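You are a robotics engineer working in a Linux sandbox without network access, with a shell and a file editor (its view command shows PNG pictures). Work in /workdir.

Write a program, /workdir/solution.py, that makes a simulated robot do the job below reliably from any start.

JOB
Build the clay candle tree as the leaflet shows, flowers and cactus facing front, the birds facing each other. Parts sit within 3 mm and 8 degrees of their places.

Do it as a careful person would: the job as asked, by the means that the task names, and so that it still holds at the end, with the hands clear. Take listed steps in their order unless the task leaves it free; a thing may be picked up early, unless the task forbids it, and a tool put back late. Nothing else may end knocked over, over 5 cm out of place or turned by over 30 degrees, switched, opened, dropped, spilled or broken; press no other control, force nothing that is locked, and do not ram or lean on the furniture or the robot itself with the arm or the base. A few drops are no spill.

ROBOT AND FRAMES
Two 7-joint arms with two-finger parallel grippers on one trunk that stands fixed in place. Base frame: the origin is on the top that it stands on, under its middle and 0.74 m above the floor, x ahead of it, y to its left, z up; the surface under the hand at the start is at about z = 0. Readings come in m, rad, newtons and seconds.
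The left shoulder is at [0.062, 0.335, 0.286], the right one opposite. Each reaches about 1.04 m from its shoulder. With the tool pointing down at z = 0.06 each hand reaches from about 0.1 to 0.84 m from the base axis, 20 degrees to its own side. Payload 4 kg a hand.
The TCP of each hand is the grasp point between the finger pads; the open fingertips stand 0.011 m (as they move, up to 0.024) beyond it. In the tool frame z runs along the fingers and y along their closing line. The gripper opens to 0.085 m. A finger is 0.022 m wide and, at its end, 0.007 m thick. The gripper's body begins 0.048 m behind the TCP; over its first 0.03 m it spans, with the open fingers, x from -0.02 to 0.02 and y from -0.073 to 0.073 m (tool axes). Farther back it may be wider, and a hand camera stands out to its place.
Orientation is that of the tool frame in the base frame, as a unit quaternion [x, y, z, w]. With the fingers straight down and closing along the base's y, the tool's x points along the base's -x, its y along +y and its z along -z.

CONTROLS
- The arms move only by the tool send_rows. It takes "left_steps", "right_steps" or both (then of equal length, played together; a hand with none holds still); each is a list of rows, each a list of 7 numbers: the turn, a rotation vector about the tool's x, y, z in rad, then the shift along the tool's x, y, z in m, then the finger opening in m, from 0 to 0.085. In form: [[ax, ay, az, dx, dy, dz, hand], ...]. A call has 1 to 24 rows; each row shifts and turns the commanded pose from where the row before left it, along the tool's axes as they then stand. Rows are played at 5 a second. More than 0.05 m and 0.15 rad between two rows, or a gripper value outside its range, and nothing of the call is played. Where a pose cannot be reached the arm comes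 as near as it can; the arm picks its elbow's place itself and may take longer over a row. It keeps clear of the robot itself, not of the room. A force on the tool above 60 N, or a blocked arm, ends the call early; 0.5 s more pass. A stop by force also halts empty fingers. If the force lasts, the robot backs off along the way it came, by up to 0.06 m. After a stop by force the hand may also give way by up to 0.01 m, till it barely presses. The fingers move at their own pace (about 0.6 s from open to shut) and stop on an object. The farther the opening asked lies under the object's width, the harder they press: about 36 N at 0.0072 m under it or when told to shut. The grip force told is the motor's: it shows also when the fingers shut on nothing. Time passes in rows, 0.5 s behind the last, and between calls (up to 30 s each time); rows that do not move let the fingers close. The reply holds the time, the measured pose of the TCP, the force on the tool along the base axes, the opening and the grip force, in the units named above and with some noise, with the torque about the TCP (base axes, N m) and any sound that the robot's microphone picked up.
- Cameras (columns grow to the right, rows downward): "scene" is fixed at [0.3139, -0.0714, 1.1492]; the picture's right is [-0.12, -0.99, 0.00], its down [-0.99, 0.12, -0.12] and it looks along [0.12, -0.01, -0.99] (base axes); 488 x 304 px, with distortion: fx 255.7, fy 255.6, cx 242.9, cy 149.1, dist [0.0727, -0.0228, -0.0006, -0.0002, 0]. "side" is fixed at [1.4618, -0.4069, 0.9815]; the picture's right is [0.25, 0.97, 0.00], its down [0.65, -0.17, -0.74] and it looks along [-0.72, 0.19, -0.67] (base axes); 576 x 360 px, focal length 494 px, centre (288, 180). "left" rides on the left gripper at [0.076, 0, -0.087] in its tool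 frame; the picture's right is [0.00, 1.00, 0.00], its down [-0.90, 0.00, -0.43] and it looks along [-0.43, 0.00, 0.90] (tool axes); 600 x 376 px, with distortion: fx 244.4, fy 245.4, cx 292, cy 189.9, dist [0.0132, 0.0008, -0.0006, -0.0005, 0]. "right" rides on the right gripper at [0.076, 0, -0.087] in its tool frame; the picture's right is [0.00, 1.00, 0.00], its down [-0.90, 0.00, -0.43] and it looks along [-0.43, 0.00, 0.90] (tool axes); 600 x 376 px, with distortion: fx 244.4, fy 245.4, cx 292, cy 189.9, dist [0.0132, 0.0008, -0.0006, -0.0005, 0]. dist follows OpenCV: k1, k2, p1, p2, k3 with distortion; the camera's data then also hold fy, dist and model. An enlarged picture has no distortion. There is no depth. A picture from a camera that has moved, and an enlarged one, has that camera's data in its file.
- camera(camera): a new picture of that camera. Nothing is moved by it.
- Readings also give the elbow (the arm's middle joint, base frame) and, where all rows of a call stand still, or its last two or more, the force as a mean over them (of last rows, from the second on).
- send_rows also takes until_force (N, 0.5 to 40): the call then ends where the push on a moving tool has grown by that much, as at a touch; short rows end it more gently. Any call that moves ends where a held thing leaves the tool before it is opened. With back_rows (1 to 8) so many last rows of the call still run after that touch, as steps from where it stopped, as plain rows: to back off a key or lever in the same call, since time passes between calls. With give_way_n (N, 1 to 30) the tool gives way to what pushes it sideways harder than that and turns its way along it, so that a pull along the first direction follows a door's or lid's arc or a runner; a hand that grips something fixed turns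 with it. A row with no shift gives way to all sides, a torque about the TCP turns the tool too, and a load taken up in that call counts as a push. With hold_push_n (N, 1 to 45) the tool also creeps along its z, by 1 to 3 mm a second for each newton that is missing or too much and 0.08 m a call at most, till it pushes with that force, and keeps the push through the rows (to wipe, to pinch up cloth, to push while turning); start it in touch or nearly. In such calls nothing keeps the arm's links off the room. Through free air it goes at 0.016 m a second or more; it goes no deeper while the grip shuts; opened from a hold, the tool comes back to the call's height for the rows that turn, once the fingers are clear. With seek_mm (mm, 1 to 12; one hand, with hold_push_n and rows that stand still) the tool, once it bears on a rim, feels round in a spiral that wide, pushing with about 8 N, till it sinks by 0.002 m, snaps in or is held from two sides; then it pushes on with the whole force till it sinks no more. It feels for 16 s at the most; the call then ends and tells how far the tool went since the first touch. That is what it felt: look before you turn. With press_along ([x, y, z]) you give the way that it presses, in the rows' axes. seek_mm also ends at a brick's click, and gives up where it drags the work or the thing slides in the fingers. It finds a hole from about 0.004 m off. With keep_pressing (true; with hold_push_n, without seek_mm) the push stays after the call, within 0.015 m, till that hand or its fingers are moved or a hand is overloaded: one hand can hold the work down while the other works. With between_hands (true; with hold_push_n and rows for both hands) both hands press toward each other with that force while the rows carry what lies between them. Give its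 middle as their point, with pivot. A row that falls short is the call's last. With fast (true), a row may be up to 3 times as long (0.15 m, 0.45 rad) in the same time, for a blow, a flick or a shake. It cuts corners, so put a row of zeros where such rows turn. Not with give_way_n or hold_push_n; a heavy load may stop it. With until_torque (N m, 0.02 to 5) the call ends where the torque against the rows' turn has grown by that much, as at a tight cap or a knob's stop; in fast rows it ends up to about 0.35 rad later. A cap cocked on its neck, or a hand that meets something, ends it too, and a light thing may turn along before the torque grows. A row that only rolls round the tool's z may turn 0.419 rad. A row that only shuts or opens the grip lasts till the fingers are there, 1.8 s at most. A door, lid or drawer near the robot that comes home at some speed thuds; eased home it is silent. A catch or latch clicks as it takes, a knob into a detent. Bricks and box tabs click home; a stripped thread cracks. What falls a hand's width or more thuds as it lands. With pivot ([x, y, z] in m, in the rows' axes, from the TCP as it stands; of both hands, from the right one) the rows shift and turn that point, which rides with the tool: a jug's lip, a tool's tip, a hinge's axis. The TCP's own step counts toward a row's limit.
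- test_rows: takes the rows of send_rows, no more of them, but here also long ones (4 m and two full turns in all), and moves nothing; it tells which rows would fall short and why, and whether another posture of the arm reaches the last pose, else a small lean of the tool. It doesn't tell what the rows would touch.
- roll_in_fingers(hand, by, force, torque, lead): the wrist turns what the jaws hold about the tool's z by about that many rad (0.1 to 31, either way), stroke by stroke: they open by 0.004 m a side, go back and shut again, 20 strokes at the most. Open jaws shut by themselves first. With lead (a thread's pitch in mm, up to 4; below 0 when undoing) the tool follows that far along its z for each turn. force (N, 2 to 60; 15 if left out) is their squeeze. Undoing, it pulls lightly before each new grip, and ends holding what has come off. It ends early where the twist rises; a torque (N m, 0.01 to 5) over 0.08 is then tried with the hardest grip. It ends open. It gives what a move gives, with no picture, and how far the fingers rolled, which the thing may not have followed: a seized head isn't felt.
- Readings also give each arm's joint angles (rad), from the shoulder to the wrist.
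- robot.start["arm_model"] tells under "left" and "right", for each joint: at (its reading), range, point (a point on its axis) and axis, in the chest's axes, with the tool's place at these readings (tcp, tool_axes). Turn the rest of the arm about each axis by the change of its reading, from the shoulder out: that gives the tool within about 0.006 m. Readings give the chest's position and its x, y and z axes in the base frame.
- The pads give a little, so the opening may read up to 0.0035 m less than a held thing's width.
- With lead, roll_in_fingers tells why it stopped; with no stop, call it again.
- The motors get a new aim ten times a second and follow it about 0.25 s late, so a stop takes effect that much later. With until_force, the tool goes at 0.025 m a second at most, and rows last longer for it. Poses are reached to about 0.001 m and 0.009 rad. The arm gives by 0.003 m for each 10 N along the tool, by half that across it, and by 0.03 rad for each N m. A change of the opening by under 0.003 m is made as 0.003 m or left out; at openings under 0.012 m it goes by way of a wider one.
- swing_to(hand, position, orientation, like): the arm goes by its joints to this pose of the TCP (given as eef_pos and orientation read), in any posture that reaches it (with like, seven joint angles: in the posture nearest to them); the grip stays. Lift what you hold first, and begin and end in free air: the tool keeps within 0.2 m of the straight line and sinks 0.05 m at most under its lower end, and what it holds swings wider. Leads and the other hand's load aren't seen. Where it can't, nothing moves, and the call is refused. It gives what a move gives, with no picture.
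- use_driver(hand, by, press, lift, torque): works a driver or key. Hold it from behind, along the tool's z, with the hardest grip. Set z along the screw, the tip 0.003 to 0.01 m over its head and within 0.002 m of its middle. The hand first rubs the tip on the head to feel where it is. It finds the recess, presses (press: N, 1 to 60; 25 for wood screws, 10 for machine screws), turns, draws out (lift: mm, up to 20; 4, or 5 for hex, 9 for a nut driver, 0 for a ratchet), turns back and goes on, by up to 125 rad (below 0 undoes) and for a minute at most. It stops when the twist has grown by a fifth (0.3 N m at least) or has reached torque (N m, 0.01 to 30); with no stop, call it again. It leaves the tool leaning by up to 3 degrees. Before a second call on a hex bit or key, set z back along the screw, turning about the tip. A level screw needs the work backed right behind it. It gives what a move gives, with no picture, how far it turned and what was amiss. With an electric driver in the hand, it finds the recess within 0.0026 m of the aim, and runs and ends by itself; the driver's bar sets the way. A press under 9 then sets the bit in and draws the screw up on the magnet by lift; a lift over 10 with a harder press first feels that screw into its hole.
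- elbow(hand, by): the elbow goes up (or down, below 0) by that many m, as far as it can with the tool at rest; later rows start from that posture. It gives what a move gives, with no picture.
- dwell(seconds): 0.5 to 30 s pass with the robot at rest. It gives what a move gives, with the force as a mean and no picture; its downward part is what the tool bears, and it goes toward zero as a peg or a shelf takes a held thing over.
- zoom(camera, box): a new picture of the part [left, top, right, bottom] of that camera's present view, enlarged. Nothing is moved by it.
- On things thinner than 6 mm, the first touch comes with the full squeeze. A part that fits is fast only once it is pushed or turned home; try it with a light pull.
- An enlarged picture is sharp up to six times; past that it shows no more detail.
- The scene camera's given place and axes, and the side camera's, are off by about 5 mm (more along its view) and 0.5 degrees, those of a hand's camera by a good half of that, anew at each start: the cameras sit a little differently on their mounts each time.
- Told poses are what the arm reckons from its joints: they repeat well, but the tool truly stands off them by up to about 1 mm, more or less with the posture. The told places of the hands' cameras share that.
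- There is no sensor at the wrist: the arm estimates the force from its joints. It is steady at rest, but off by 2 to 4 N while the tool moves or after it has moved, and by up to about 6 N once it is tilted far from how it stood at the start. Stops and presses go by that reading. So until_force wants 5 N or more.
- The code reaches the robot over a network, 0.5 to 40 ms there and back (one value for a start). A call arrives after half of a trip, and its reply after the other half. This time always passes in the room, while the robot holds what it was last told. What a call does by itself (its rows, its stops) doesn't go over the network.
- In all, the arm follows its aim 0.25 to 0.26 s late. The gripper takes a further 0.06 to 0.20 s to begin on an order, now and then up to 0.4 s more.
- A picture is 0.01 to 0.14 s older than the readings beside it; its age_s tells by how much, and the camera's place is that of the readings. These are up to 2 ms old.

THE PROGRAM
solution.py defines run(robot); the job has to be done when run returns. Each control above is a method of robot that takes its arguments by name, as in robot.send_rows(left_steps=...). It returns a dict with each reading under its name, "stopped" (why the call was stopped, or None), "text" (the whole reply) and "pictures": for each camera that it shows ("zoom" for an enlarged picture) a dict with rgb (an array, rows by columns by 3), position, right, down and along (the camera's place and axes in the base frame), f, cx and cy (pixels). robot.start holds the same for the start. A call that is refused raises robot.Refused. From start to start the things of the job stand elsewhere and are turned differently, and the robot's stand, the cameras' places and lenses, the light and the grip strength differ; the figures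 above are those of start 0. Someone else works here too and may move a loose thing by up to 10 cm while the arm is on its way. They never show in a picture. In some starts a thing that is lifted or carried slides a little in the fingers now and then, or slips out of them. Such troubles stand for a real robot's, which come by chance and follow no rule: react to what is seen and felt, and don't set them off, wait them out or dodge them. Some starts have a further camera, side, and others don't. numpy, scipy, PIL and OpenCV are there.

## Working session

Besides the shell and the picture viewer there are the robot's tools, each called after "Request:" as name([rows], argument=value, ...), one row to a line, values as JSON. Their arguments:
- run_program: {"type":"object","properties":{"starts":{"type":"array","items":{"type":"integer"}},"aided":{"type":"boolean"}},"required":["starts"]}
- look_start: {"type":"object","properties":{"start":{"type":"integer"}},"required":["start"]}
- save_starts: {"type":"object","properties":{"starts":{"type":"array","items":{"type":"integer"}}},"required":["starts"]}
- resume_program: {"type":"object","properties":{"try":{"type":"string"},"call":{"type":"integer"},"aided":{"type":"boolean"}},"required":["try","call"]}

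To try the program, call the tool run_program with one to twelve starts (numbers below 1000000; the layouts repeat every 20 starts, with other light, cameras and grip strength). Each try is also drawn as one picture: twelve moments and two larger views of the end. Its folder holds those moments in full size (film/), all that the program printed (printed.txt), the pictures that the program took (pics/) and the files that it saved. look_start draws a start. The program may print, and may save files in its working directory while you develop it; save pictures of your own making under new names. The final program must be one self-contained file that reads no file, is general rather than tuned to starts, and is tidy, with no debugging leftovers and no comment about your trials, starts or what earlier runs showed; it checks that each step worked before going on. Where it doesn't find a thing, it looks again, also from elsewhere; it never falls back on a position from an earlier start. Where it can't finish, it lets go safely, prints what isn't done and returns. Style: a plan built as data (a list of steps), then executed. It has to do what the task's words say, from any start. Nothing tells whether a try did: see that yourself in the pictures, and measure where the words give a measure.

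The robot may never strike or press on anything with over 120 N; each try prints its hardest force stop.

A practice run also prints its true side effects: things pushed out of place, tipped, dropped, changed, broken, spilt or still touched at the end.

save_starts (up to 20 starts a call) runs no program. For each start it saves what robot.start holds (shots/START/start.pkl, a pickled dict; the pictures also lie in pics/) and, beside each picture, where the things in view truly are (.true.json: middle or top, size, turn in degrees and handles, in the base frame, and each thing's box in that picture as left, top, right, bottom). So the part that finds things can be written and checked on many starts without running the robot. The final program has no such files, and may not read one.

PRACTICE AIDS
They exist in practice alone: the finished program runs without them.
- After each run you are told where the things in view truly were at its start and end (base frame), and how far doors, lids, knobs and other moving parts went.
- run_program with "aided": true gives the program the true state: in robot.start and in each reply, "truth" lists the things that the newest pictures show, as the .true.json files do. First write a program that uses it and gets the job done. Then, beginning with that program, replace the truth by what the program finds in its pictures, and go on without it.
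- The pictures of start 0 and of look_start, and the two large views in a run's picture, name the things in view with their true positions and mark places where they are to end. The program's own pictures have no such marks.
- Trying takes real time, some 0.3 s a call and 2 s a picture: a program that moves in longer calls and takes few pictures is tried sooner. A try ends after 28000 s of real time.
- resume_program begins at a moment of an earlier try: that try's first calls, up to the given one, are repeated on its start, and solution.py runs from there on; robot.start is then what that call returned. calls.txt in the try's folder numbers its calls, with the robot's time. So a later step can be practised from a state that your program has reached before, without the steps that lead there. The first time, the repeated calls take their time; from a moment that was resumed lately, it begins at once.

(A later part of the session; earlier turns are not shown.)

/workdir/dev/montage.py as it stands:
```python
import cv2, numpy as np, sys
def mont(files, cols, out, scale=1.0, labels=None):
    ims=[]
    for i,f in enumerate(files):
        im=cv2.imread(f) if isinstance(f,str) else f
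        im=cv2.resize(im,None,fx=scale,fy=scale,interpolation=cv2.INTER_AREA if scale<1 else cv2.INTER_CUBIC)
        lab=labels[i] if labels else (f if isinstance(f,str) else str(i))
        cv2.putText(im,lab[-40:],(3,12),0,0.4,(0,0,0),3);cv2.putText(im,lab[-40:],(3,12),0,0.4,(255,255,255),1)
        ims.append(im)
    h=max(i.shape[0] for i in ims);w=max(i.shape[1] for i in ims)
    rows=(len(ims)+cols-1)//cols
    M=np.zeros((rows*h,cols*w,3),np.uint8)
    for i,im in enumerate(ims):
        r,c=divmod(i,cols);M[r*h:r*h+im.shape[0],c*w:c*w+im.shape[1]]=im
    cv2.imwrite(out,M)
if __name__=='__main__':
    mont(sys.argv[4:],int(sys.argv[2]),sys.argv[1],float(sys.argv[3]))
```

```bash
cd /workdir/runs/008_start9 && ls | head -40 && cut -c1-420 log.txt | head -120
```

```text
calls.txt
film
film.png
log.txt
ov_0040_foot.jpg
ov_0069_foot.jpg
pics
printed.txt
replies.pkl
solution.py
   0    0.0   furniture [260.,-283.] 135 [433.,-631.] 135
   0    0.0   furniture [260.,-283.] 135 [433.,-625.] 134
   0    0.0   furniture [263.,-291.] 134 [438.,-640.] 136
   1    3.5   swing r [-0.6,0.05,0.,1.4,0.,1.7,-2.39] off 0.07 [333.,-515.,435.]
   2    6.7   swing l [1.61,0.28,0.,1.46,0.21,1.11,2.51] off 0.02 [92.,-188.,346.]
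   3    6.7   furniture [263.,-291.] 134 [438.,-640.] 134
   3    6.7   notice 0.5s foot[394,-218]0.59 cup[263,-154]0.67 tall_bead[308,-416]0.57 yellow_flower[157,-105]0.40
   4    6.7   notice 0.6s foot[394,-218]0.59 cup[263,-154]0.67 tall_bead[308,-416]0.57 yellow_flower[157,-105]0.40 cup[658,-256]0.80 yellow_flower[528,-326]0.70 bird[624,-405]0.68 candle[568,-540]0.43
   5    6.7   notice 0.5s foot[394,-218]0.59 cup[263,-154]0.67 tall_bead[308,-416]0.57 yellow_flower[157,-105]0.40 cup[658,-256]0.80 yellow_flower[528,-326]0.70 bird[624,-405]0.68 candle[568,-540]0.43 cactus[279,-50]0.61
   6    6.7   notice 0.4s foot[394,-218]0.79 cup[263,-154]0.67 tall_bead[308,-416]0.57 yellow_flower[157,-105]0.40 cup[658,-256]0.80 yellow_flower[528,-326]0.70 bird[624,-405]0.68 candle[568,-540]0.43 cactus[279,-50]0.61 short_bead[547,-90]0.48
   7    6.7   notice 0.2s foot[394,-218]0.79 cup[263,-154]0.87 tall_bead[308,-416]0.57 yellow_flower[157,-106]0.63 cup[658,-256]0.80 yellow_flower[528,-326]0.70 bird[624,-405]0.68 candle[568,-540]0.43 cactus[279,-50]0.61 short_bead[547,-90]0.48
   8    6.7   notice 0.1s foot[394,-218]0.79 cup[263,-154]0.87 tall_bead[308,-416]0.80 yellow_flower[157,-106]0.63 cup[658,-256]0.80 yellow_flower[528,-326]0.70 bird[624,-405]0.68 candle[568,-540]0.43 cactus[279,-50]0.61 short_bead[547,-90]0.48
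   9    6.7   furniture [258.,-285.] 134 [438.,-640.] 134
  10   11.5   swing r [-0.6,0.05,0.,1.4,0.,1.7,-2.39] off 0.07 [334.,-516.,434.]
  11   13.3   swing l [1.25,0.38,0.,1.45,0.26,1.06,2.31] off 0.02 [295.,-160.,305.]
  12   13.3   notice 0.3s foot[394,-218]0.79 cup[263,-154]0.87 tall_bead[308,-416]0.80 yellow_flower[157,-106]0.63 cup[658,-256]0.80 yellow_flower[528,-326]0.70 bird[624,-405]0.68 candle[568,-540]0.43 cactus[279,-50]0.61 short_bead[547,-90]0.48 long_bough[452,-90]0.56
  13   13.3   notice 0.2s foot[394,-218]0.79 cup[263,-154]0.87 tall_bead[308,-416]0.80 yellow_flower[157,-106]0.63 cup[652,-256]0.81 yellow_flower[524,-326]0.71 bird[620,-405]0.69 candle[568,-540]0.43 cactus[279,-50]0.61 short_bead[543,-92]0.56 long_bough[452,-90]0.56
  14   13.3   notice 0.2s foot[394,-218]0.79 cup[263,-154]0.87 tall_bead[308,-416]0.80 yellow_flower[157,-106]0.63 cup[652,-256]0.81 yellow_flower[524,-326]0.72 bird[620,-405]0.70 candle[568,-540]0.43 cactus[279,-50]0.61 short_bead[543,-92]0.56 long_bough[452,-90]0.56 pink_flower[523,-417]0.61 cup[709,-518]0.55
  15   13.3   notice 0.2s foot[394,-218]0.79 cup[263,-154]0.87 tall_bead[308,-416]0.80 yellow_flower[157,-106]0.63 cup[652,-256]0.81 yellow_flower[524,-326]0.72 bird[620,-405]0.70 candle[568,-540]0.43 cactus[279,-50]0.61 short_bead[543,-92]0.56 long_bough[452,-90]0.56 pink_flower[523,-417]0.61 cup[709,-518]0.55 bird[389,-144]0.59
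  17   19.0   swing l [1.1,0.97,0.,0.42,0.08,1.78,1.27] off 0.04 [374.,-237.,271.]
  18   19.0   notice 0.8s foot[394,-218]0.79 cup[263,-154]0.87 tall_bead[308,-416]0.80 yellow_flower[157,-106]0.63 cup[652,-256]0.81 yellow_flower[524,-326]0.72 bird[620,-405]0.70 candle[568,-540]0.43 cactus[279,-50]0.61 short_bead[543,-92]0.56 long_bough[452,-90]0.56 pink_flower[523,-417]0.61 cup[709,-518]0.55 bird[389,-144]0.59 candle[85,-71]0.54 pineapple[196,146]0.41 bird[123,18]0.48 pink_flower[218,11]0.45
  19   19.0   notice 0.2s foot[394,-218]0.79 cup[263,-154]0.87 tall_bead[308,-416]0.80 yellow_flower[157,-106]0.63 cup[652,-256]0.81 yellow_flower[524,-326]0.72 bird[620,-405]0.70 candle[568,-540]0.43 cactus[279,-56]0.74 short_bead[543,-92]0.56 long_bough[452,-90]0.56 pink_flower[523,-417]0.61 cup[709,-518]0.55 bird[389,-144]0.59 candle[85,-71]0.54 pineapple[196,148]0.63 bird[123,16]0.69 pink_flower[218,11]0.72
  20   19.0   notice 0.7s foot[394,-218]0.79 cup[263,-154]0.87 tall_bead[308,-416]0.80 yellow_flower[157,-106]0.63 cup[652,-256]0.81 yellow_flower[524,-326]0.72 bird[620,-405]0.70 candle[568,-540]0.43 cactus[279,-56]0.74 short_bead[543,-92]0.56 long_bough[452,-90]0.56 pink_flower[523,-417]0.61 cup[709,-518]0.55 bird[389,-144]0.59 candle[85,-71]0.54 pineapple[196,148]0.63 bird[123,16]0.69 pink_flower[218,11]0.72 bird[
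  21   19.0   notice 0.2s foot[394,-218]0.79 cup[263,-154]0.87 tall_bead[308,-416]0.80 yellow_flower[156,-111]0.67 cup[652,-256]0.81 yellow_flower[524,-326]0.72 bird[620,-405]0.70 candle[568,-540]0.43 cactus[279,-56]0.74 short_bead[543,-92]0.56 long_bough[452,-90]0.56 pink_flower[523,-417]0.61 cup[709,-518]0.55 bird[389,-144]0.59 candle[85,-71]0.54 pineapple[196,148]0.63 bird[123,16]0.69 pink_flower[218,11]0.72 bird[
  22   19.0   notice 0.2s foot[394,-218]0.79 cup[263,-154]0.87 tall_bead[308,-416]0.80 yellow_flower[156,-111]0.67 cup[652,-256]0.81 yellow_flower[524,-326]0.72 bird[620,-405]0.70 candle[568,-540]0.43 cactus[279,-56]0.74 short_bead[543,-92]0.56 long_bough[452,-90]0.56 pink_flower[526,-423]0.63 cup[709,-518]0.55 bird[389,-144]0.59 candle[85,-71]0.54 pineapple[196,148]0.63 bird[123,16]0.69 pink_flower[218,11]0.72 bird[
  23   19.0   notice 0.1s foot[394,-218]0.79 cup[263,-154]0.87 tall_bead[308,-416]0.80 yellow_flower[156,-111]0.67 cup[652,-256]0.81 yellow_flower[524,-326]0.72 bird[620,-405]0.70 candle[568,-540]0.43 cactus[279,-56]0.74 short_bead[543,-92]0.56 long_bough[452,-90]0.56 pink_flower[526,-423]0.63 cup[709,-518]0.55 bird[389,-144]0.59 candle[85,-71]0.54 pineapple[196,148]0.63 bird[123,16]0.69 pink_flower[218,11]0.72 bird[
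  25   30.2   swing l [0.74,1.04,0.,0.38,-0.34,1.82,-1.34] off 0.04 [462.,-179.,257.]
  26   30.2   notice 0.5s foot[394,-218]0.79 cup[263,-154]0.87 tall_bead[308,-416]0.80 yellow_flower[156,-111]0.67 cup[652,-256]0.81 yellow_flower[524,-326]0.72 bird[620,-405]0.70 cactus[279,-56]0.74 short_bead[543,-92]0.56 long_bough[452,-90]0.56 pink_flower[526,-423]0.63 cup[709,-518]0.55 bird[389,-144]0.59 candle[85,-71]0.54 pineapple[196,148]0.63 bird[123,16]0.69 pink_flower[218,11]0.72 bird[441,-203]0.43 bird[40
  27   30.2   notice 0.2s foot[394,-218]0.79 cup[263,-154]0.87 tall_bead[308,-416]0.80 yellow_flower[156,-111]0.67 cup[652,-256]0.81 yellow_flower[524,-326]0.72 bird[620,-405]0.70 cactus[279,-56]0.74 short_bead[543,-92]0.56 long_bough[452,-90]0.56 pink_flower[526,-423]0.63 cup[709,-518]0.55 bird[389,-144]0.59 candle[85,-71]0.54 pineapple[196,148]0.63 bird[123,16]0.69 pink_flower[218,11]0.72 bird[441,-203]0.43 bird[40
  28   30.2   notice 0.2s foot[394,-218]0.79 cup[263,-154]0.87 tall_bead[308,-416]0.80 yellow_flower[156,-111]0.67 cup[652,-256]0.81 yellow_flower[524,-326]0.72 bird[620,-405]0.70 cactus[279,-56]0.74 short_bead[543,-92]0.56 long_bough[452,-90]0.56 pink_flower[526,-423]0.63 cup[709,-518]0.55 bird[389,-144]0.59 candle[85,-71]0.54 pineapple[196,148]0.63 bird[135,20]0.72 pink_flower[218,11]0.72 bird[441,-203]0.43 bird[40
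  29   30.2   notice 0.1s foot[394,-218]0.79 cup[263,-154]0.87 tall_bead[308,-416]0.80 yellow_flower[156,-111]0.67 cup[652,-256]0.81 yellow_flower[524,-326]0.72 bird[620,-405]0.70 cactus[279,-56]0.74 short_bead[543,-92]0.56 long_bough[452,-90]0.56 pink_flower[526,-423]0.63 cup[709,-518]0.55 bird[389,-144]0.59 candle[85,-71]0.54 pineapple[196,148]0.63 bird[135,20]0.72 pink_flower[218,11]0.72 bird[441,-203]0.43 bird[40
  30   30.2   notice 0.3s foot[394,-218]0.79 cup[263,-154]0.87 tall_bead[308,-416]0.80 yellow_flower[156,-111]0.67 cup[652,-256]0.81 yellow_flower[524,-326]0.72 bird[620,-405]0.70 cactus[279,-56]0.74 short_bead[543,-92]0.56 long_bough[452,-90]0.56 pink_flower[532,-417]0.78 cup[709,-518]0.55 bird[389,-144]0.59 candle[85,-71]0.54 pineapple[196,148]0.63 bird[135,20]0.72 pink_flower[218,11]0.72 bird[441,-203]0.43 bird[40
  31   30.2   notice 0.1s foot[394,-218]0.79 cup[263,-154]0.87 tall_bead[308,-416]0.80 yellow_flower[156,-111]0.67 cup[652,-256]0.81 yellow_flower[524,-326]0.72 bird[628,-407]0.72 cactus[279,-56]0.74 short_bead[543,-92]0.56 long_bough[452,-90]0.56 pink_flower[532,-417]0.78 cup[709,-518]0.55 bird[389,-144]0.59 candle[85,-71]0.54 pineapple[196,148]0.63 bird[135,20]0.72 pink_flower[218,11]0.72 bird[441,-203]0.43 bird[40
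  33   35.7   swing l [0.77,0.58,0.,1.28,-0.34,1.13,-1.95] off 0.01 [415.,-142.,258.]
  34   35.7   notice 0.4s foot[394,-218]0.79 cup[263,-154]0.87 tall_bead[308,-416]0.80 yellow_flower[156,-111]0.67 cup[652,-256]0.81 yellow_flower[524,-326]0.72 bird[628,-407]0.72 cactus[279,-56]0.74 short_bead[543,-92]0.56 long_bough[452,-90]0.56 pink_flower[532,-417]0.78 cup[709,-518]0.55 bird[389,-144]0.59 candle[85,-71]0.54 pineapple[196,148]0.63 bird[135,20]0.72 pink_flower[218,11]0.72 bird[441,-203]0.43 bird[40
  35   35.7   notice 0.1s foot[394,-218]0.79 cup[263,-154]0.87 tall_bead[308,-416]0.80 yellow_flower[156,-111]0.67 cup[652,-256]0.81 yellow_flower[524,-326]0.72 bird[628,-407]0.72 cactus[279,-56]0.74 short_bead[543,-92]0.56 long_bough[452,-90]0.56 pink_flower[532,-417]0.78 cup[709,-518]0.55 bird[389,-144]0.59 candle[85,-71]0.54 pineapple[196,148]0.63 bird[135,20]0.72 pink_flower[218,11]0.72 bird[441,-203]0.43 bird[40
  36   35.7   notice 0.2s foot[394,-218]0.79 cup[263,-154]0.87 tall_bead[308,-416]0.80 yellow_flower[156,-111]0.67 cup[652,-256]0.81 yellow_flower[524,-326]0.72 bird[628,-405]0.74 cactus[279,-56]0.74 short_bead[543,-92]0.56 long_bough[452,-90]0.56 pink_flower[532,-417]0.78 cup[722,-518]0.61 bird[389,-144]0.59 candle[85,-71]0.54 pineapple[196,148]0.63 bird[135,20]0.72 pink_flower[218,11]0.72 bird[441,-203]0.43 bird[40
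  37   35.7   notice 0.2s foot[394,-218]0.79 cup[263,-154]0.87 tall_bead[308,-416]0.80 yellow_flower[162,-103]0.76 cup[652,-256]0.81 yellow_flower[524,-326]0.72 bird[628,-405]0.74 cactus[279,-56]0.74 short_bead[543,-92]0.56 long_bough[452,-90]0.56 pink_flower[532,-417]0.78 cup[722,-518]0.61 bird[389,-144]0.59 candle[85,-71]0.54 pineapple[196,148]0.63 bird[135,20]0.72 pink_flower[218,11]0.72 bird[441,-203]0.43 bird[40
  38   35.7   notice 0.2s foot[394,-218]0.79 cup[263,-154]0.87 tall_bead[308,-416]0.80 yellow_flower[162,-103]0.79 cup[652,-256]0.81 yellow_flower[524,-326]0.72 bird[628,-405]0.74 cactus[279,-56]0.74 short_bead[543,-92]0.56 long_bough[452,-90]0.56 pink_flower[532,-417]0.78 cup[722,-518]0.61 bird[389,-144]0.59 candle[85,-71]0.54 pineapple[196,148]0.63 bird[135,20]0.72 pink_flower[218,11]0.72 bird[441,-203]0.43 bird[40
  39   35.7   notice 0.2s foot[394,-218]0.79 cup[263,-154]0.87 tall_bead[308,-416]0.80 yellow_flower[162,-103]0.79 cup[660,-256]0.84 yellow_flower[524,-326]0.72 bird[628,-405]0.74 cactus[279,-56]0.74 short_bead[543,-92]0.56 long_bough[452,-90]0.56 pink_flower[532,-417]0.78 cup[722,-518]0.61 bird[389,-144]0.59 candle[85,-71]0.54 pineapple[196,148]0.63 bird[135,20]0.72 pink_flower[218,11]0.72 bird[441,-203]0.43 bird[40
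  40   35.7   fit foot 4 agree 0.75 moved [1.8,-2.7,1.2][-0.1,-0.,6.2] sd [0.06,0.08,0.49] at [396.2,-220.6,1.2] yaw 6.2 lean 0.1 mount [-0.1,3.2,3.5][-0.1,0.3,-0.7]
  40   35.7   fit foot 4 agree 0.88 moved [0.1,0.1,0.1][0.1,-0.,1.6] sd [0.07,0.08,0.5] at [396.2,-220.5,1.3] yaw 51.7 lean 0.0 mount [-0.4,0.5,-0.2][0.,0.1,-0.2]
  40   35.7 CALIBRATED left [-0.5,3.7,3.2][-0.,0.4,-0.9]
  41   40.7   swing l [0.8,0.05,0.,1.4,0.,1.7,-1.95] off 0.02 [289.,93.,435.]
  42   43.4   swing r [0.11,0.03,0.,1.77,-0.09,1.31,-1.92] off 0.28 [383.,-269.,327.]
  43   43.4   notice 0.6s foot[396,-220]inf cup[263,-154]0.87 tall_bead[308,-416]0.80 yellow_flower[162,-103]0.79 cup[660,-256]0.84 yellow_flower[524,-326]0.72 bird[628,-405]0.74 cactus[279,-56]0.74 short_bead[543,-92]0.56 long_bough[452,-90]0.56 pink_flower[532,-417]0.78 cup[722,-518]0.61 bird[389,-144]0.59 candle[85,-71]0.54 pineapple[196,148]0.63 bird[119,16]0.29 pink_flower[218,11]0.72 bird[441,-203]0.43 bird[409
  44   43.4   notice 0.4s foot[396,-220]inf cup[263,-154]0.87 tall_bead[308,-416]0.80 yellow_flower[162,-103]0.79 cup[660,-256]0.84 yellow_flower[524,-326]0.72 bird[628,-405]0.74 cactus[279,-56]0.74 short_bead[543,-92]0.56 long_bough[452,-90]0.56 pink_flower[532,-417]0.78 cup[722,-518]0.61 bird[389,-144]0.59 candle[85,-71]0.54 pineapple[196,148]0.63 bird[119,16]0.67 pink_flower[218,11]0.72 bird[441,-203]0.43 bird[409
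  45   43.4   notice 0.1s foot[396,-220]inf cup[263,-154]0.87 tall_bead[308,-416]0.80 yellow_flower[162,-103]0.79 cup[660,-256]0.84 yellow_flower[524,-326]0.72 bird[628,-405]0.74 cactus[279,-56]0.74 short_bead[543,-92]0.56 long_bough[452,-92]0.65 pink_flower[532,-417]0.78 cup[722,-518]0.61 bird[389,-144]0.59 candle[85,-71]0.54 pineapple[196,148]0.63 bird[119,16]0.67 pink_flower[218,11]0.72 bird[441,-203]0.43 bird[409
  46   43.4   notice 0.2s foot[396,-220]inf cup[263,-154]0.87 tall_bead[308,-416]0.80 yellow_flower[162,-103]0.79 cup[660,-256]0.84 yellow_flower[524,-326]0.72 bird[628,-405]0.74 cactus[279,-56]0.74 short_bead[543,-92]0.56 long_bough[452,-92]0.65 pink_flower[532,-417]0.78 cup[722,-518]0.61 bird[389,-144]0.59 candle[85,-71]0.54 pineapple[196,148]0.63 bird[119,16]0.67 pink_flower[218,11]0.72 bird[441,-203]0.43 bird[409
  47   43.4   notice 0.2s foot[396,-220]inf cup[263,-154]0.87 tall_bead[308,-416]0.80 yellow_flower[162,-103]0.79 cup[660,-256]0.84 yellow_flower[524,-326]0.72 bird[628,-405]0.74 cactus[279,-56]0.74 short_bead[543,-92]0.56 long_bough[452,-92]0.65 pink_flower[532,-417]0.78 cup[722,-518]0.61 bird[389,-144]0.59 candle[85,-71]0.54 pineapple[196,148]0.63 bird[119,16]0.67 pink_flower[218,11]0.72 bird[441,-203]0.43 bird[409
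  48   43.4   notice 0.2s foot[396,-220]inf cup[263,-154]0.87 tall_bead[308,-416]0.80 yellow_flower[162,-103]0.79 cup[660,-256]0.84 yellow_flower[524,-326]0.72 bird[628,-405]0.74 cactus[279,-56]0.74 short_bead[543,-92]0.56 long_bough[452,-92]0.65 pink_flower[532,-417]0.78 cup[722,-518]0.61 bird[389,-144]0.59 candle[85,-71]0.54 pineapple[196,148]0.63 bird[119,16]0.67 pink_flower[218,11]0.72 bird[441,-203]0.43 bird[409
  50   51.4   swing r [0.12,0.55,0.,1.34,-0.13,1.58,-0.36] off 0.01 [472.,-241.,258.]
  51   51.4   notice 0.3s foot[396,-220]inf cup[263,-154]0.87 tall_bead[308,-416]0.80 yellow_flower[162,-103]0.79 cup[660,-256]0.84 yellow_flower[524,-326]0.72 bird[628,-405]0.74 cactus[279,-56]0.74 short_bead[543,-92]0.56 long_bough[452,-92]0.65 pink_flower[532,-417]0.78 cup[722,-518]0.61 bird[389,-144]0.59 candle[85,-71]0.54 pineapple[196,148]0.63 bird[119,16]0.67 pink_flower[218,11]0.72 bird[441,-203]0.43 bird[409
  52   51.4   notice 0.2s foot[396,-220]inf cup[263,-154]0.87 tall_bead[308,-416]0.80 yellow_flower[162,-103]0.79 cup[660,-256]0.84 yellow_flower[524,-326]0.72 bird[628,-405]0.74 cactus[279,-56]0.74 short_bead[549,-96]0.69 long_bough[452,-92]0.65 pink_flower[532,-417]0.78 cup[722,-518]0.61 bird[389,-144]0.59 candle[85,-71]0.54 pineapple[196,148]0.63 bird[119,16]0.67 pink_flower[218,11]0.72 bird[441,-203]0.43 bird[409
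  53   51.4   notice 0.1s foot[396,-220]inf cup[263,-154]0.87 tall_bead[308,-416]0.80 yellow_flower[162,-103]0.79 cup[660,-256]0.84 yellow_flower[524,-326]0.72 bird[628,-405]0.74 cactus[279,-56]0.74 short_bead[549,-96]0.69 long_bough[452,-92]0.65 pink_flower[532,-417]0.78 cup[722,-518]0.61 bird[389,-144]0.59 candle[85,-71]0.54 pineapple[196,148]0.63 bird[119,16]0.67 pink_flower[218,11]0.72 bird[441,-203]0.43 bird[409
  54   51.4   notice 0.1s foot[396,-220]inf cup[263,-154]0.87 tall_bead[316,-424]0.80 yellow_flower[162,-103]0.79 cup[660,-256]0.84 yellow_flower[524,-326]0.72 bird[628,-405]0.74 cactus[279,-56]0.74 short_bead[549,-96]0.69 long_bough[452,-92]0.65 pink_flower[532,-417]0.78 cup[722,-518]0.61 bird[389,-144]0.59 candle[85,-71]0.54 pineapple[196,148]0.63 bird[119,16]0.67 pink_flower[218,11]0.72 bird[441,-203]0.43 bird[409
  56   54.4   swing l [0.8,-0.3,0.,1.55,0.,1.85,-1.95] off 0.01 [189.,195.,478.]
  57   58.1   swing r [0.64,0.46,0.,1.48,0.22,1.48,0.62] off 0.04 [417.,-145.,258.]
  58   58.1   notice 0.5s foot[396,-220]inf cup[263,-154]0.87 tall_bead[316,-424]0.80 yellow_flower[162,-103]0.79 cup[660,-256]0.84 yellow_flower[524,-326]0.72 bird[628,-405]0.74 cactus[279,-56]0.74 short_bead[549,-96]0.69 long_bough[452,-92]0.65 pink_flower[532,-417]0.78 cup[722,-518]0.61 bird[389,-144]0.59 candle[85,-71]0.54 pineapple[196,148]0.63 bird[119,16]0.67 pink_flower[218,11]0.72 bird[441,-203]0.43 bird[409
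  59   58.1   notice 0.2s foot[396,-220]inf cup[263,-154]0.87 tall_bead[316,-424]0.80 yellow_flower[162,-103]0.79 cup[660,-256]0.84 yellow_flower[524,-326]0.72 bird[628,-405]0.74 cactus[279,-56]0.74 short_bead[549,-96]0.69 long_bough[452,-92]0.65 pink_flower[532,-417]0.78 cup[722,-518]0.61 bird[389,-144]0.59 candle[85,-71]0.54 pineapple[196,148]0.63 bird[119,16]0.67 pink_flower[218,11]0.72 bird[441,-203]0.43 bird[409
  60   58.1   notice 0.2s foot[396,-220]inf cup[265,-154]0.87 tall_bead[316,-424]0.80 yellow_flower[162,-103]0.79 cup[660,-256]0.84 yellow_flower[524,-326]0.72 bird[628,-405]0.74 cactus[279,-56]0.74 short_bead[549,-96]0.69 long_bough[452,-92]0.65 pink_flower[532,-417]0.78 cup[722,-518]0.61 bird[389,-144]0.59 candle[85,-71]0.54 pineapple[196,148]0.63 bird[119,16]0.67 pink_flower[218,11]0.72 bird[441,-203]0.43 bird[409
  61   58.1   notice 0.1s foot[396,-220]inf cup[265,-154]0.87 tall_bead[316,-424]0.80 yellow_flower[162,-103]0.79 cup[660,-256]0.84 yellow_flower[532,-326]0.76 bird[630,-405]0.76 cactus[279,-56]0.74 short_bead[549,-96]0.69 long_bough[452,-92]0.65 pink_flower[532,-417]0.78 cup[730,-526]0.81 bird[389,-144]0.59 candle[85,-71]0.54 pineapple[196,148]0.63 bird[119,16]0.67 pink_flower[218,11]0.72 bird[441,-203]0.43 bird[409
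  62   58.1   notice 0.1s foot[396,-220]inf cup[265,-154]0.87 tall_bead[316,-424]0.80 yellow_flower[162,-103]0.79 cup[660,-256]0.84 yellow_flower[532,-326]0.76 bird[630,-405]0.76 cactus[279,-56]0.74 short_bead[549,-96]0.69 long_bough[452,-92]0.65 pink_flower[532,-417]0.78 cup[730,-526]0.81 bird[389,-144]0.59 candle[85,-71]0.54 pineapple[196,148]0.63 bird[119,16]0.67 pink_flower[218,11]0.72 bird[441,-203]0.43 bird[409
  63   58.1   notice 0.2s foot[396,-220]inf cup[265,-154]0.87 tall_bead[316,-424]0.80 yellow_flower[162,-103]0.79 cup[660,-256]0.84 yellow_flower[532,-326]0.76 bird[630,-405]0.76 cactus[279,-56]0.74 short_bead[549,-96]0.69 long_bough[452,-92]0.65 pink_flower[532,-417]0.78 cup[730,-526]0.81 bird[389,-144]0.59 candle[85,-71]0.54 pineapple[196,148]0.63 bird[119,16]0.67 pink_flower[218,11]0.72 bird[441,-203]0.43 bird[409
  65   64.5   swing r [0.78,-0.12,0.,2.21,0.38,0.91,1.89] off 0.01 [321.,-200.,258.]
  66   64.5   notice 0.5s foot[396,-220]inf cup[265,-154]0.87 tall_bead[316,-424]0.80 yellow_flower[162,-103]0.79 cup[660,-256]0.84 yellow_flower[532,-326]0.76 bird[630,-405]0.76 cactus[279,-56]0.74 short_bead[549,-96]0.69 long_bough[452,-92]0.65 pink_flower[532,-417]0.78 cup[730,-526]0.81 bird[389,-144]0.59 candle[85,-71]0.54 pineapple[196,148]0.63 bird[119,16]0.67 pink_flower[218,11]0.72 bird[441,-203]0.43 bird[409
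  67   64.5   notice 0.2s foot[396,-220]inf cup[265,-154]0.87 tall_bead[316,-424]0.80 yellow_flower[162,-103]0.79 cup[660,-256]0.84 yellow_flower[532,-326]0.76 bird[630,-405]0.76 cactus[279,-56]0.74 short_bead[549,-96]0.69 long_bough[452,-92]0.65 pink_flower[532,-417]0.78 cup[730,-526]0.81 bird[389,-144]0.59 candle[85,-71]0.54 pineapple[196,148]0.63 bird[119,16]0.67 pink_flower[218,11]0.72 bird[441,-203]0.43 bird[409
  68   64.5   notice 0.1s foot[396,-220]inf cup[265,-154]0.87 tall_bead[308,-420]0.83 yellow_flower[162,-103]0.79 cup[660,-256]0.84 yellow_flower[532,-326]0.76 bird[630,-405]0.76 cactus[279,-56]0.74 short_bead[549,-96]0.69 long_bough[452,-92]0.65 pink_flower[532,-417]0.78 cup[730,-526]0.81 bird[389,-144]0.59 candle[85,-71]0.54 pineapple[196,148]0.63 bird[119,16]0.67 pink_flower[218,11]0.72 bird[441,-203]0.43 bird[409
  69   64.5   fit foot 4 agree 0.89 moved [-0.6,0.2,-0.4][-0.1,-0.,-1.] sd [0.07,0.06,0.44] at [395.7,-220.8,0.9] yaw 50.8 lean 0.1 mount [-0.7,4.7,5.5][0.4,-0.2,0.3]
  69   64.5   fit foot 4 agree 0.89 moved [0.,0.,-0.3][-0.,-0.,-0.1] sd [0.07,0.07,0.46] at [395.7,-220.8,0.7] yaw 50.7 lean 0.1 mount [0.1,-0.3,0.3][-0.,-0.,0.]
  69   64.5 CALIBRATED right [-0.6,4.4,5.8][0.4,-0.2,0.4]
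  69   64.5 STEP cactus cpu 24
  69   64.5 SETBACK there is no way to take it
  69   64.5 STEP cactus cpu 24
  69   64.5 SETBACK there is no way to take it
  69   64.5 STEP cactus cpu 25
  69   64.5 SETBACK there is no way to take it
  69   64.5 STEP cactus cpu 25
  69   64.5 SETBACK there is no way to take it
  69   64.5 STEP cactus cpu 26
  69   64.5 SETBACK there is no way to take it
  69   64.5 STEP cactus cpu 26
  69   64.5 SETBACK there is no way to take it
  69   64.5 STEP cactus cpu 27
  69   64.5 SETBACK there is no way to take it
  69   64.5 STEP cactus cpu 28
  69   64.5 SETBACK there is no way to take it
  69   64.5 END cpu 28
```

```bash
cd /workdir/runs/008_start9 && ls pics/*.png | tr '\n' ' ' | sed 's#pics/##g;s#.png##g' && python3 ../../dev/montage.py ../../dev/m1.png 3 0.9 $(ls pics/*_left.png pics/*_right.png | sed -n '3,20p' | grep -v 000_ | head -9) ov_0040_foot.jpg ov_0069_foot.jpg pics/004_zoom.png
```

```text
000_left 000_right 000_scene 000_side 004_left 005_zoom 006_zoom 007_zoom 008_zoom 009_zoom 010_scene 013_left 014_zoom 015_zoom 016_zoom 017_zoom 020_left 021_zoom 022_zoom 023_zoom 024_zoom 025_zoom 026_zoom 029_left 030_zoom 031_zoom 032_zoom 033_zoom 034_zoom 035_zoom 038_left 039_zoom 040_zoom 041_zoom 042_zoom 043_zoom 044_zoom 048_right 049_zoom 050_zoom 051_zoom 052_zoom 053_zoom 054_zoom 057_right 058_zoom 059_zoom 060_zoom 061_zoom 065_right 066_zoom 067_zoom 068_zoom 069_zoom 070_zoom 071_zoom 074_right 075_zoom 076_zoom 077_zoom [ WARN:0@0.074] global loadsave.cpp:275 findDecoder imread_('pics/004_zoom.png'): can't open/read file: check file path/integrity
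Traceback (most recent call last):
  File "/workdir/runs/008_start9/../../dev/montage.py", line 17, in <module>
    mont(sys.argv[4:],int(sys.argv[2]),sys.argv[1],float(sys.argv[3]))
    ~~~~^^^^^^^^^^^^^^^^^^^^^^^^^^^^^^^^^^^^^^^^^^^^^^^^^^^^^^^^^^^^^^
  File "/workdir/runs/008_start9/../../dev/montage.py", line 6, in mont
    im=cv2.resize(im,None,fx=scale,fy=scale,interpolation=cv2.INTER_AREA if scale<1 else cv2.INTER_CUBIC)
cv2.error: OpenCV(4.12.0) /io/opencv/modules/imgproc/src/resize.cpp:4208: error: (-215:Assertion failed) !ssize.empty() in function 'resize'
```

View /workdir/dev/m1.png

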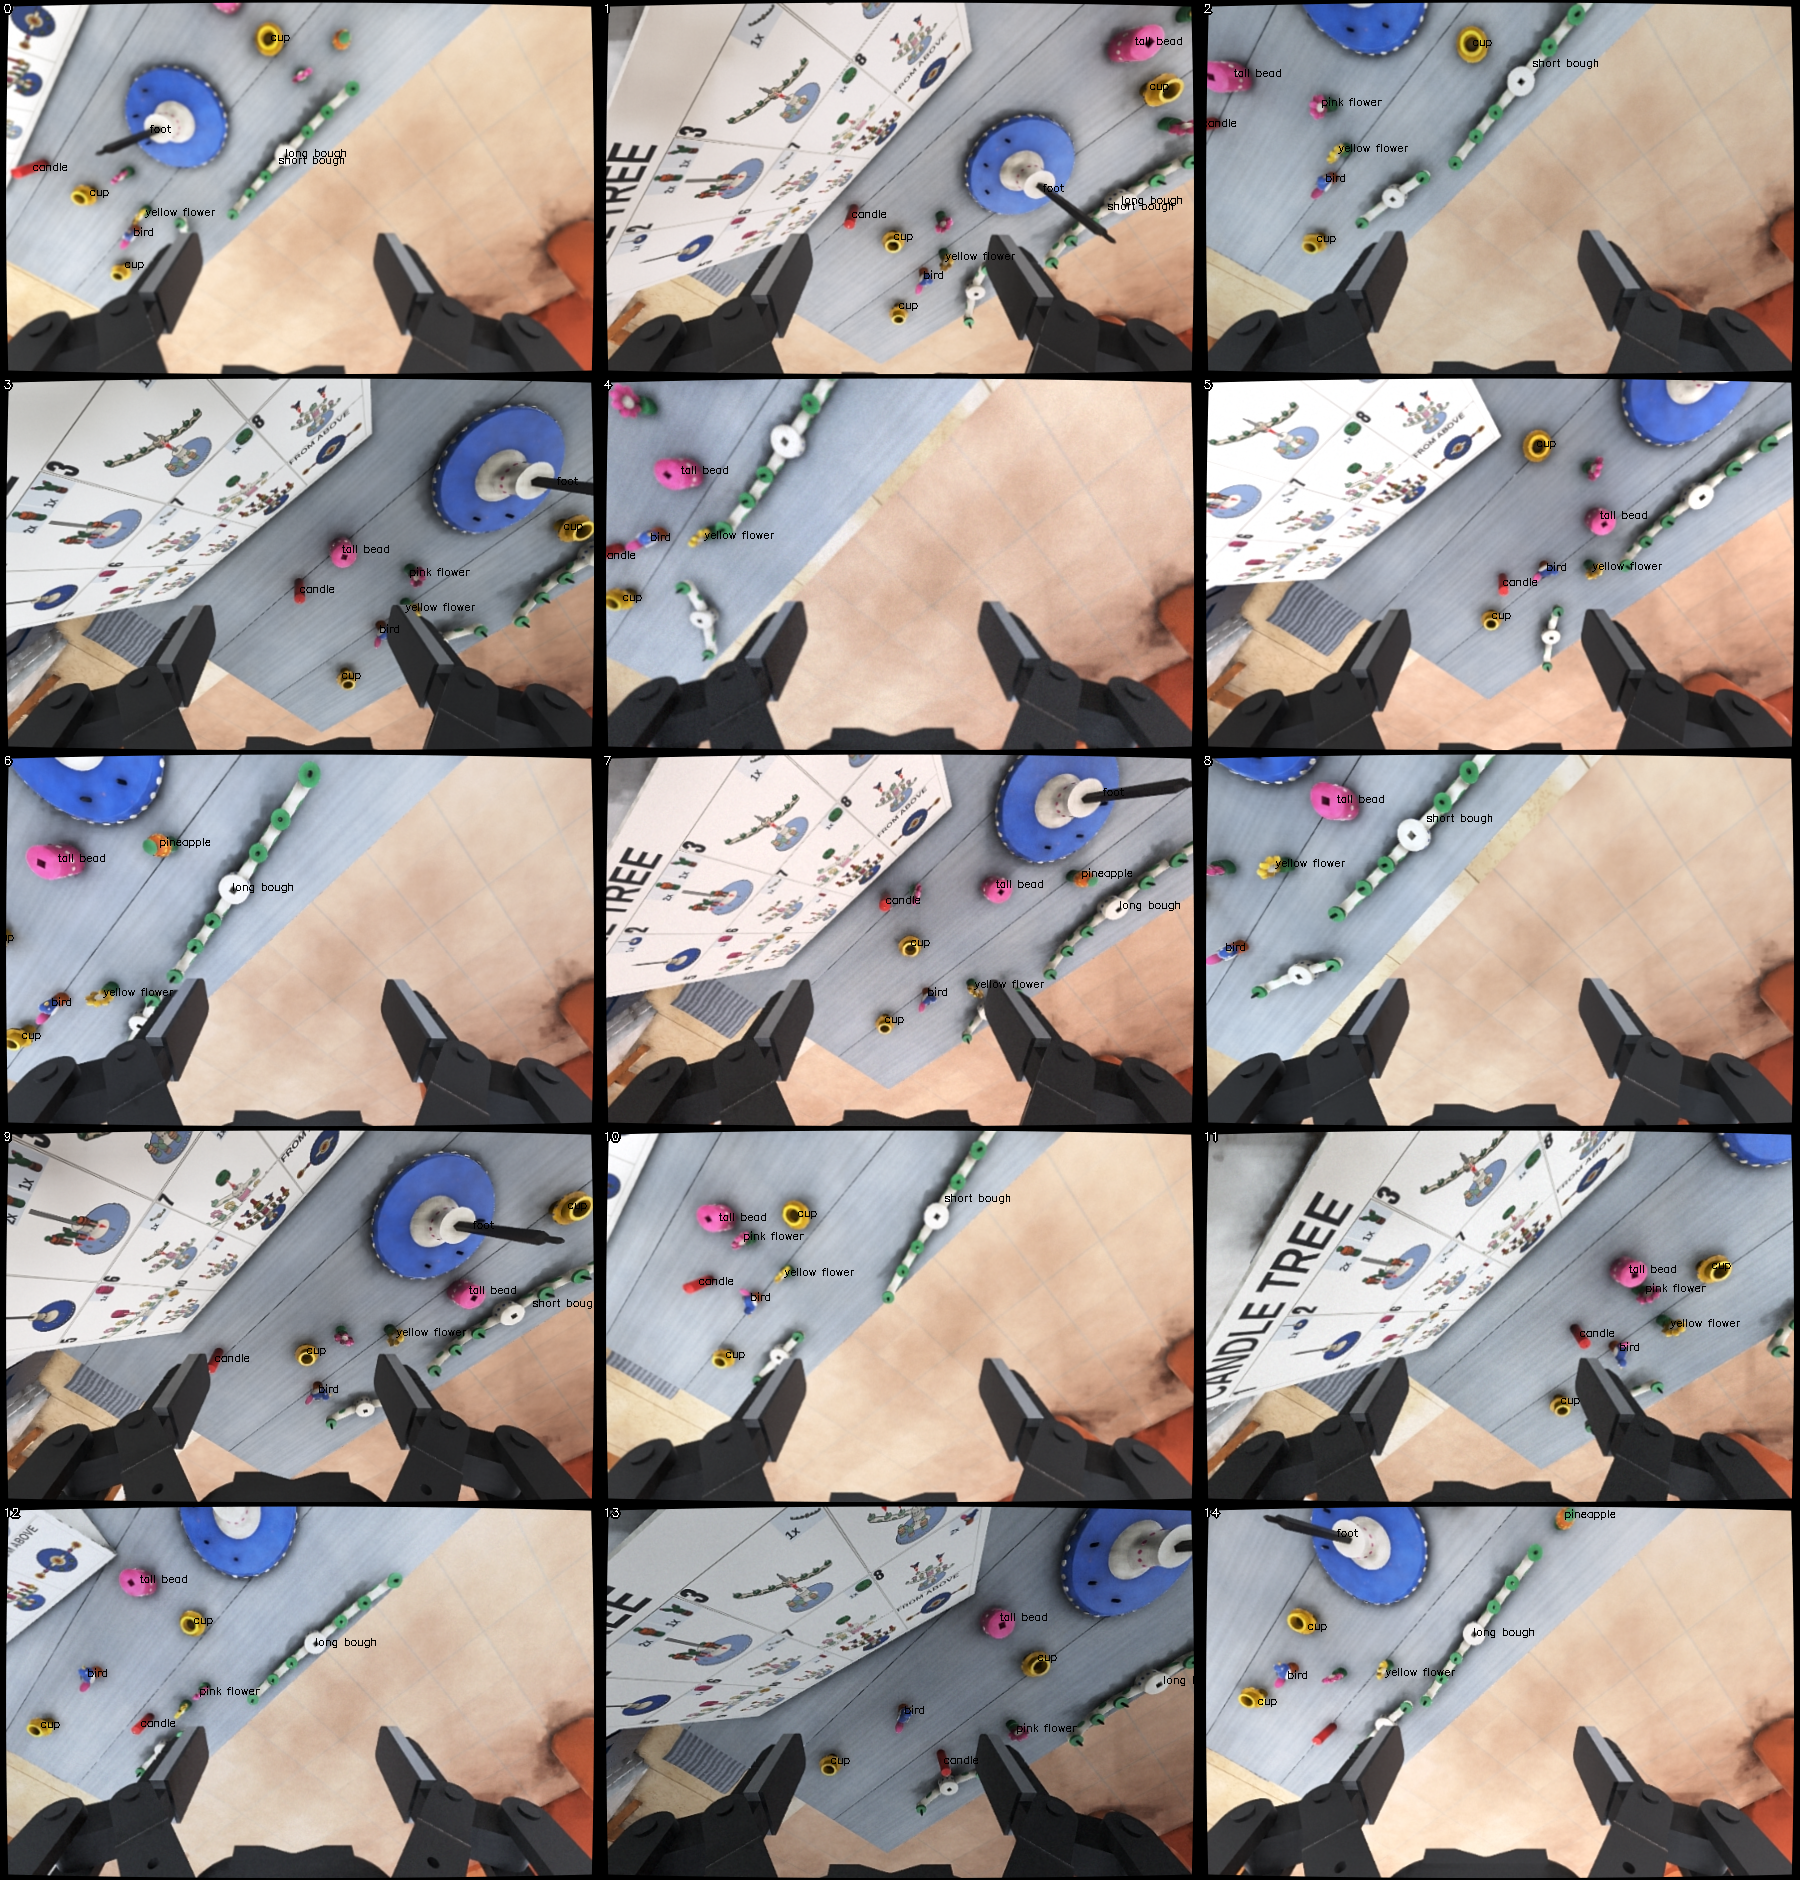

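```bash
cd /workdir/runs/008_start9 && python3 ../../dev/montage.py ../../dev/m1.png 3 0.85 pics/004_left.png pics/005_zoom.png pics/013_left.png pics/016_zoom.png pics/020_left.png pics/029_left.png pics/048_right.png pics/057_right.png pics/065_right.png pics/074_right.png ov_0040_foot.jpg ov_0069_foot.jpg; grep notice log.txt | tail -1 | cut -c400-
```

```text
41,-203]0.43 bird[409,-175]0.37 candle[589,-553]0.53 pineapple[75,-105]0.68 bird[461,-260]0.50 short_bough[734,-399]0.83 candle[54,49]0.61 bird[448,-169]0.52
```

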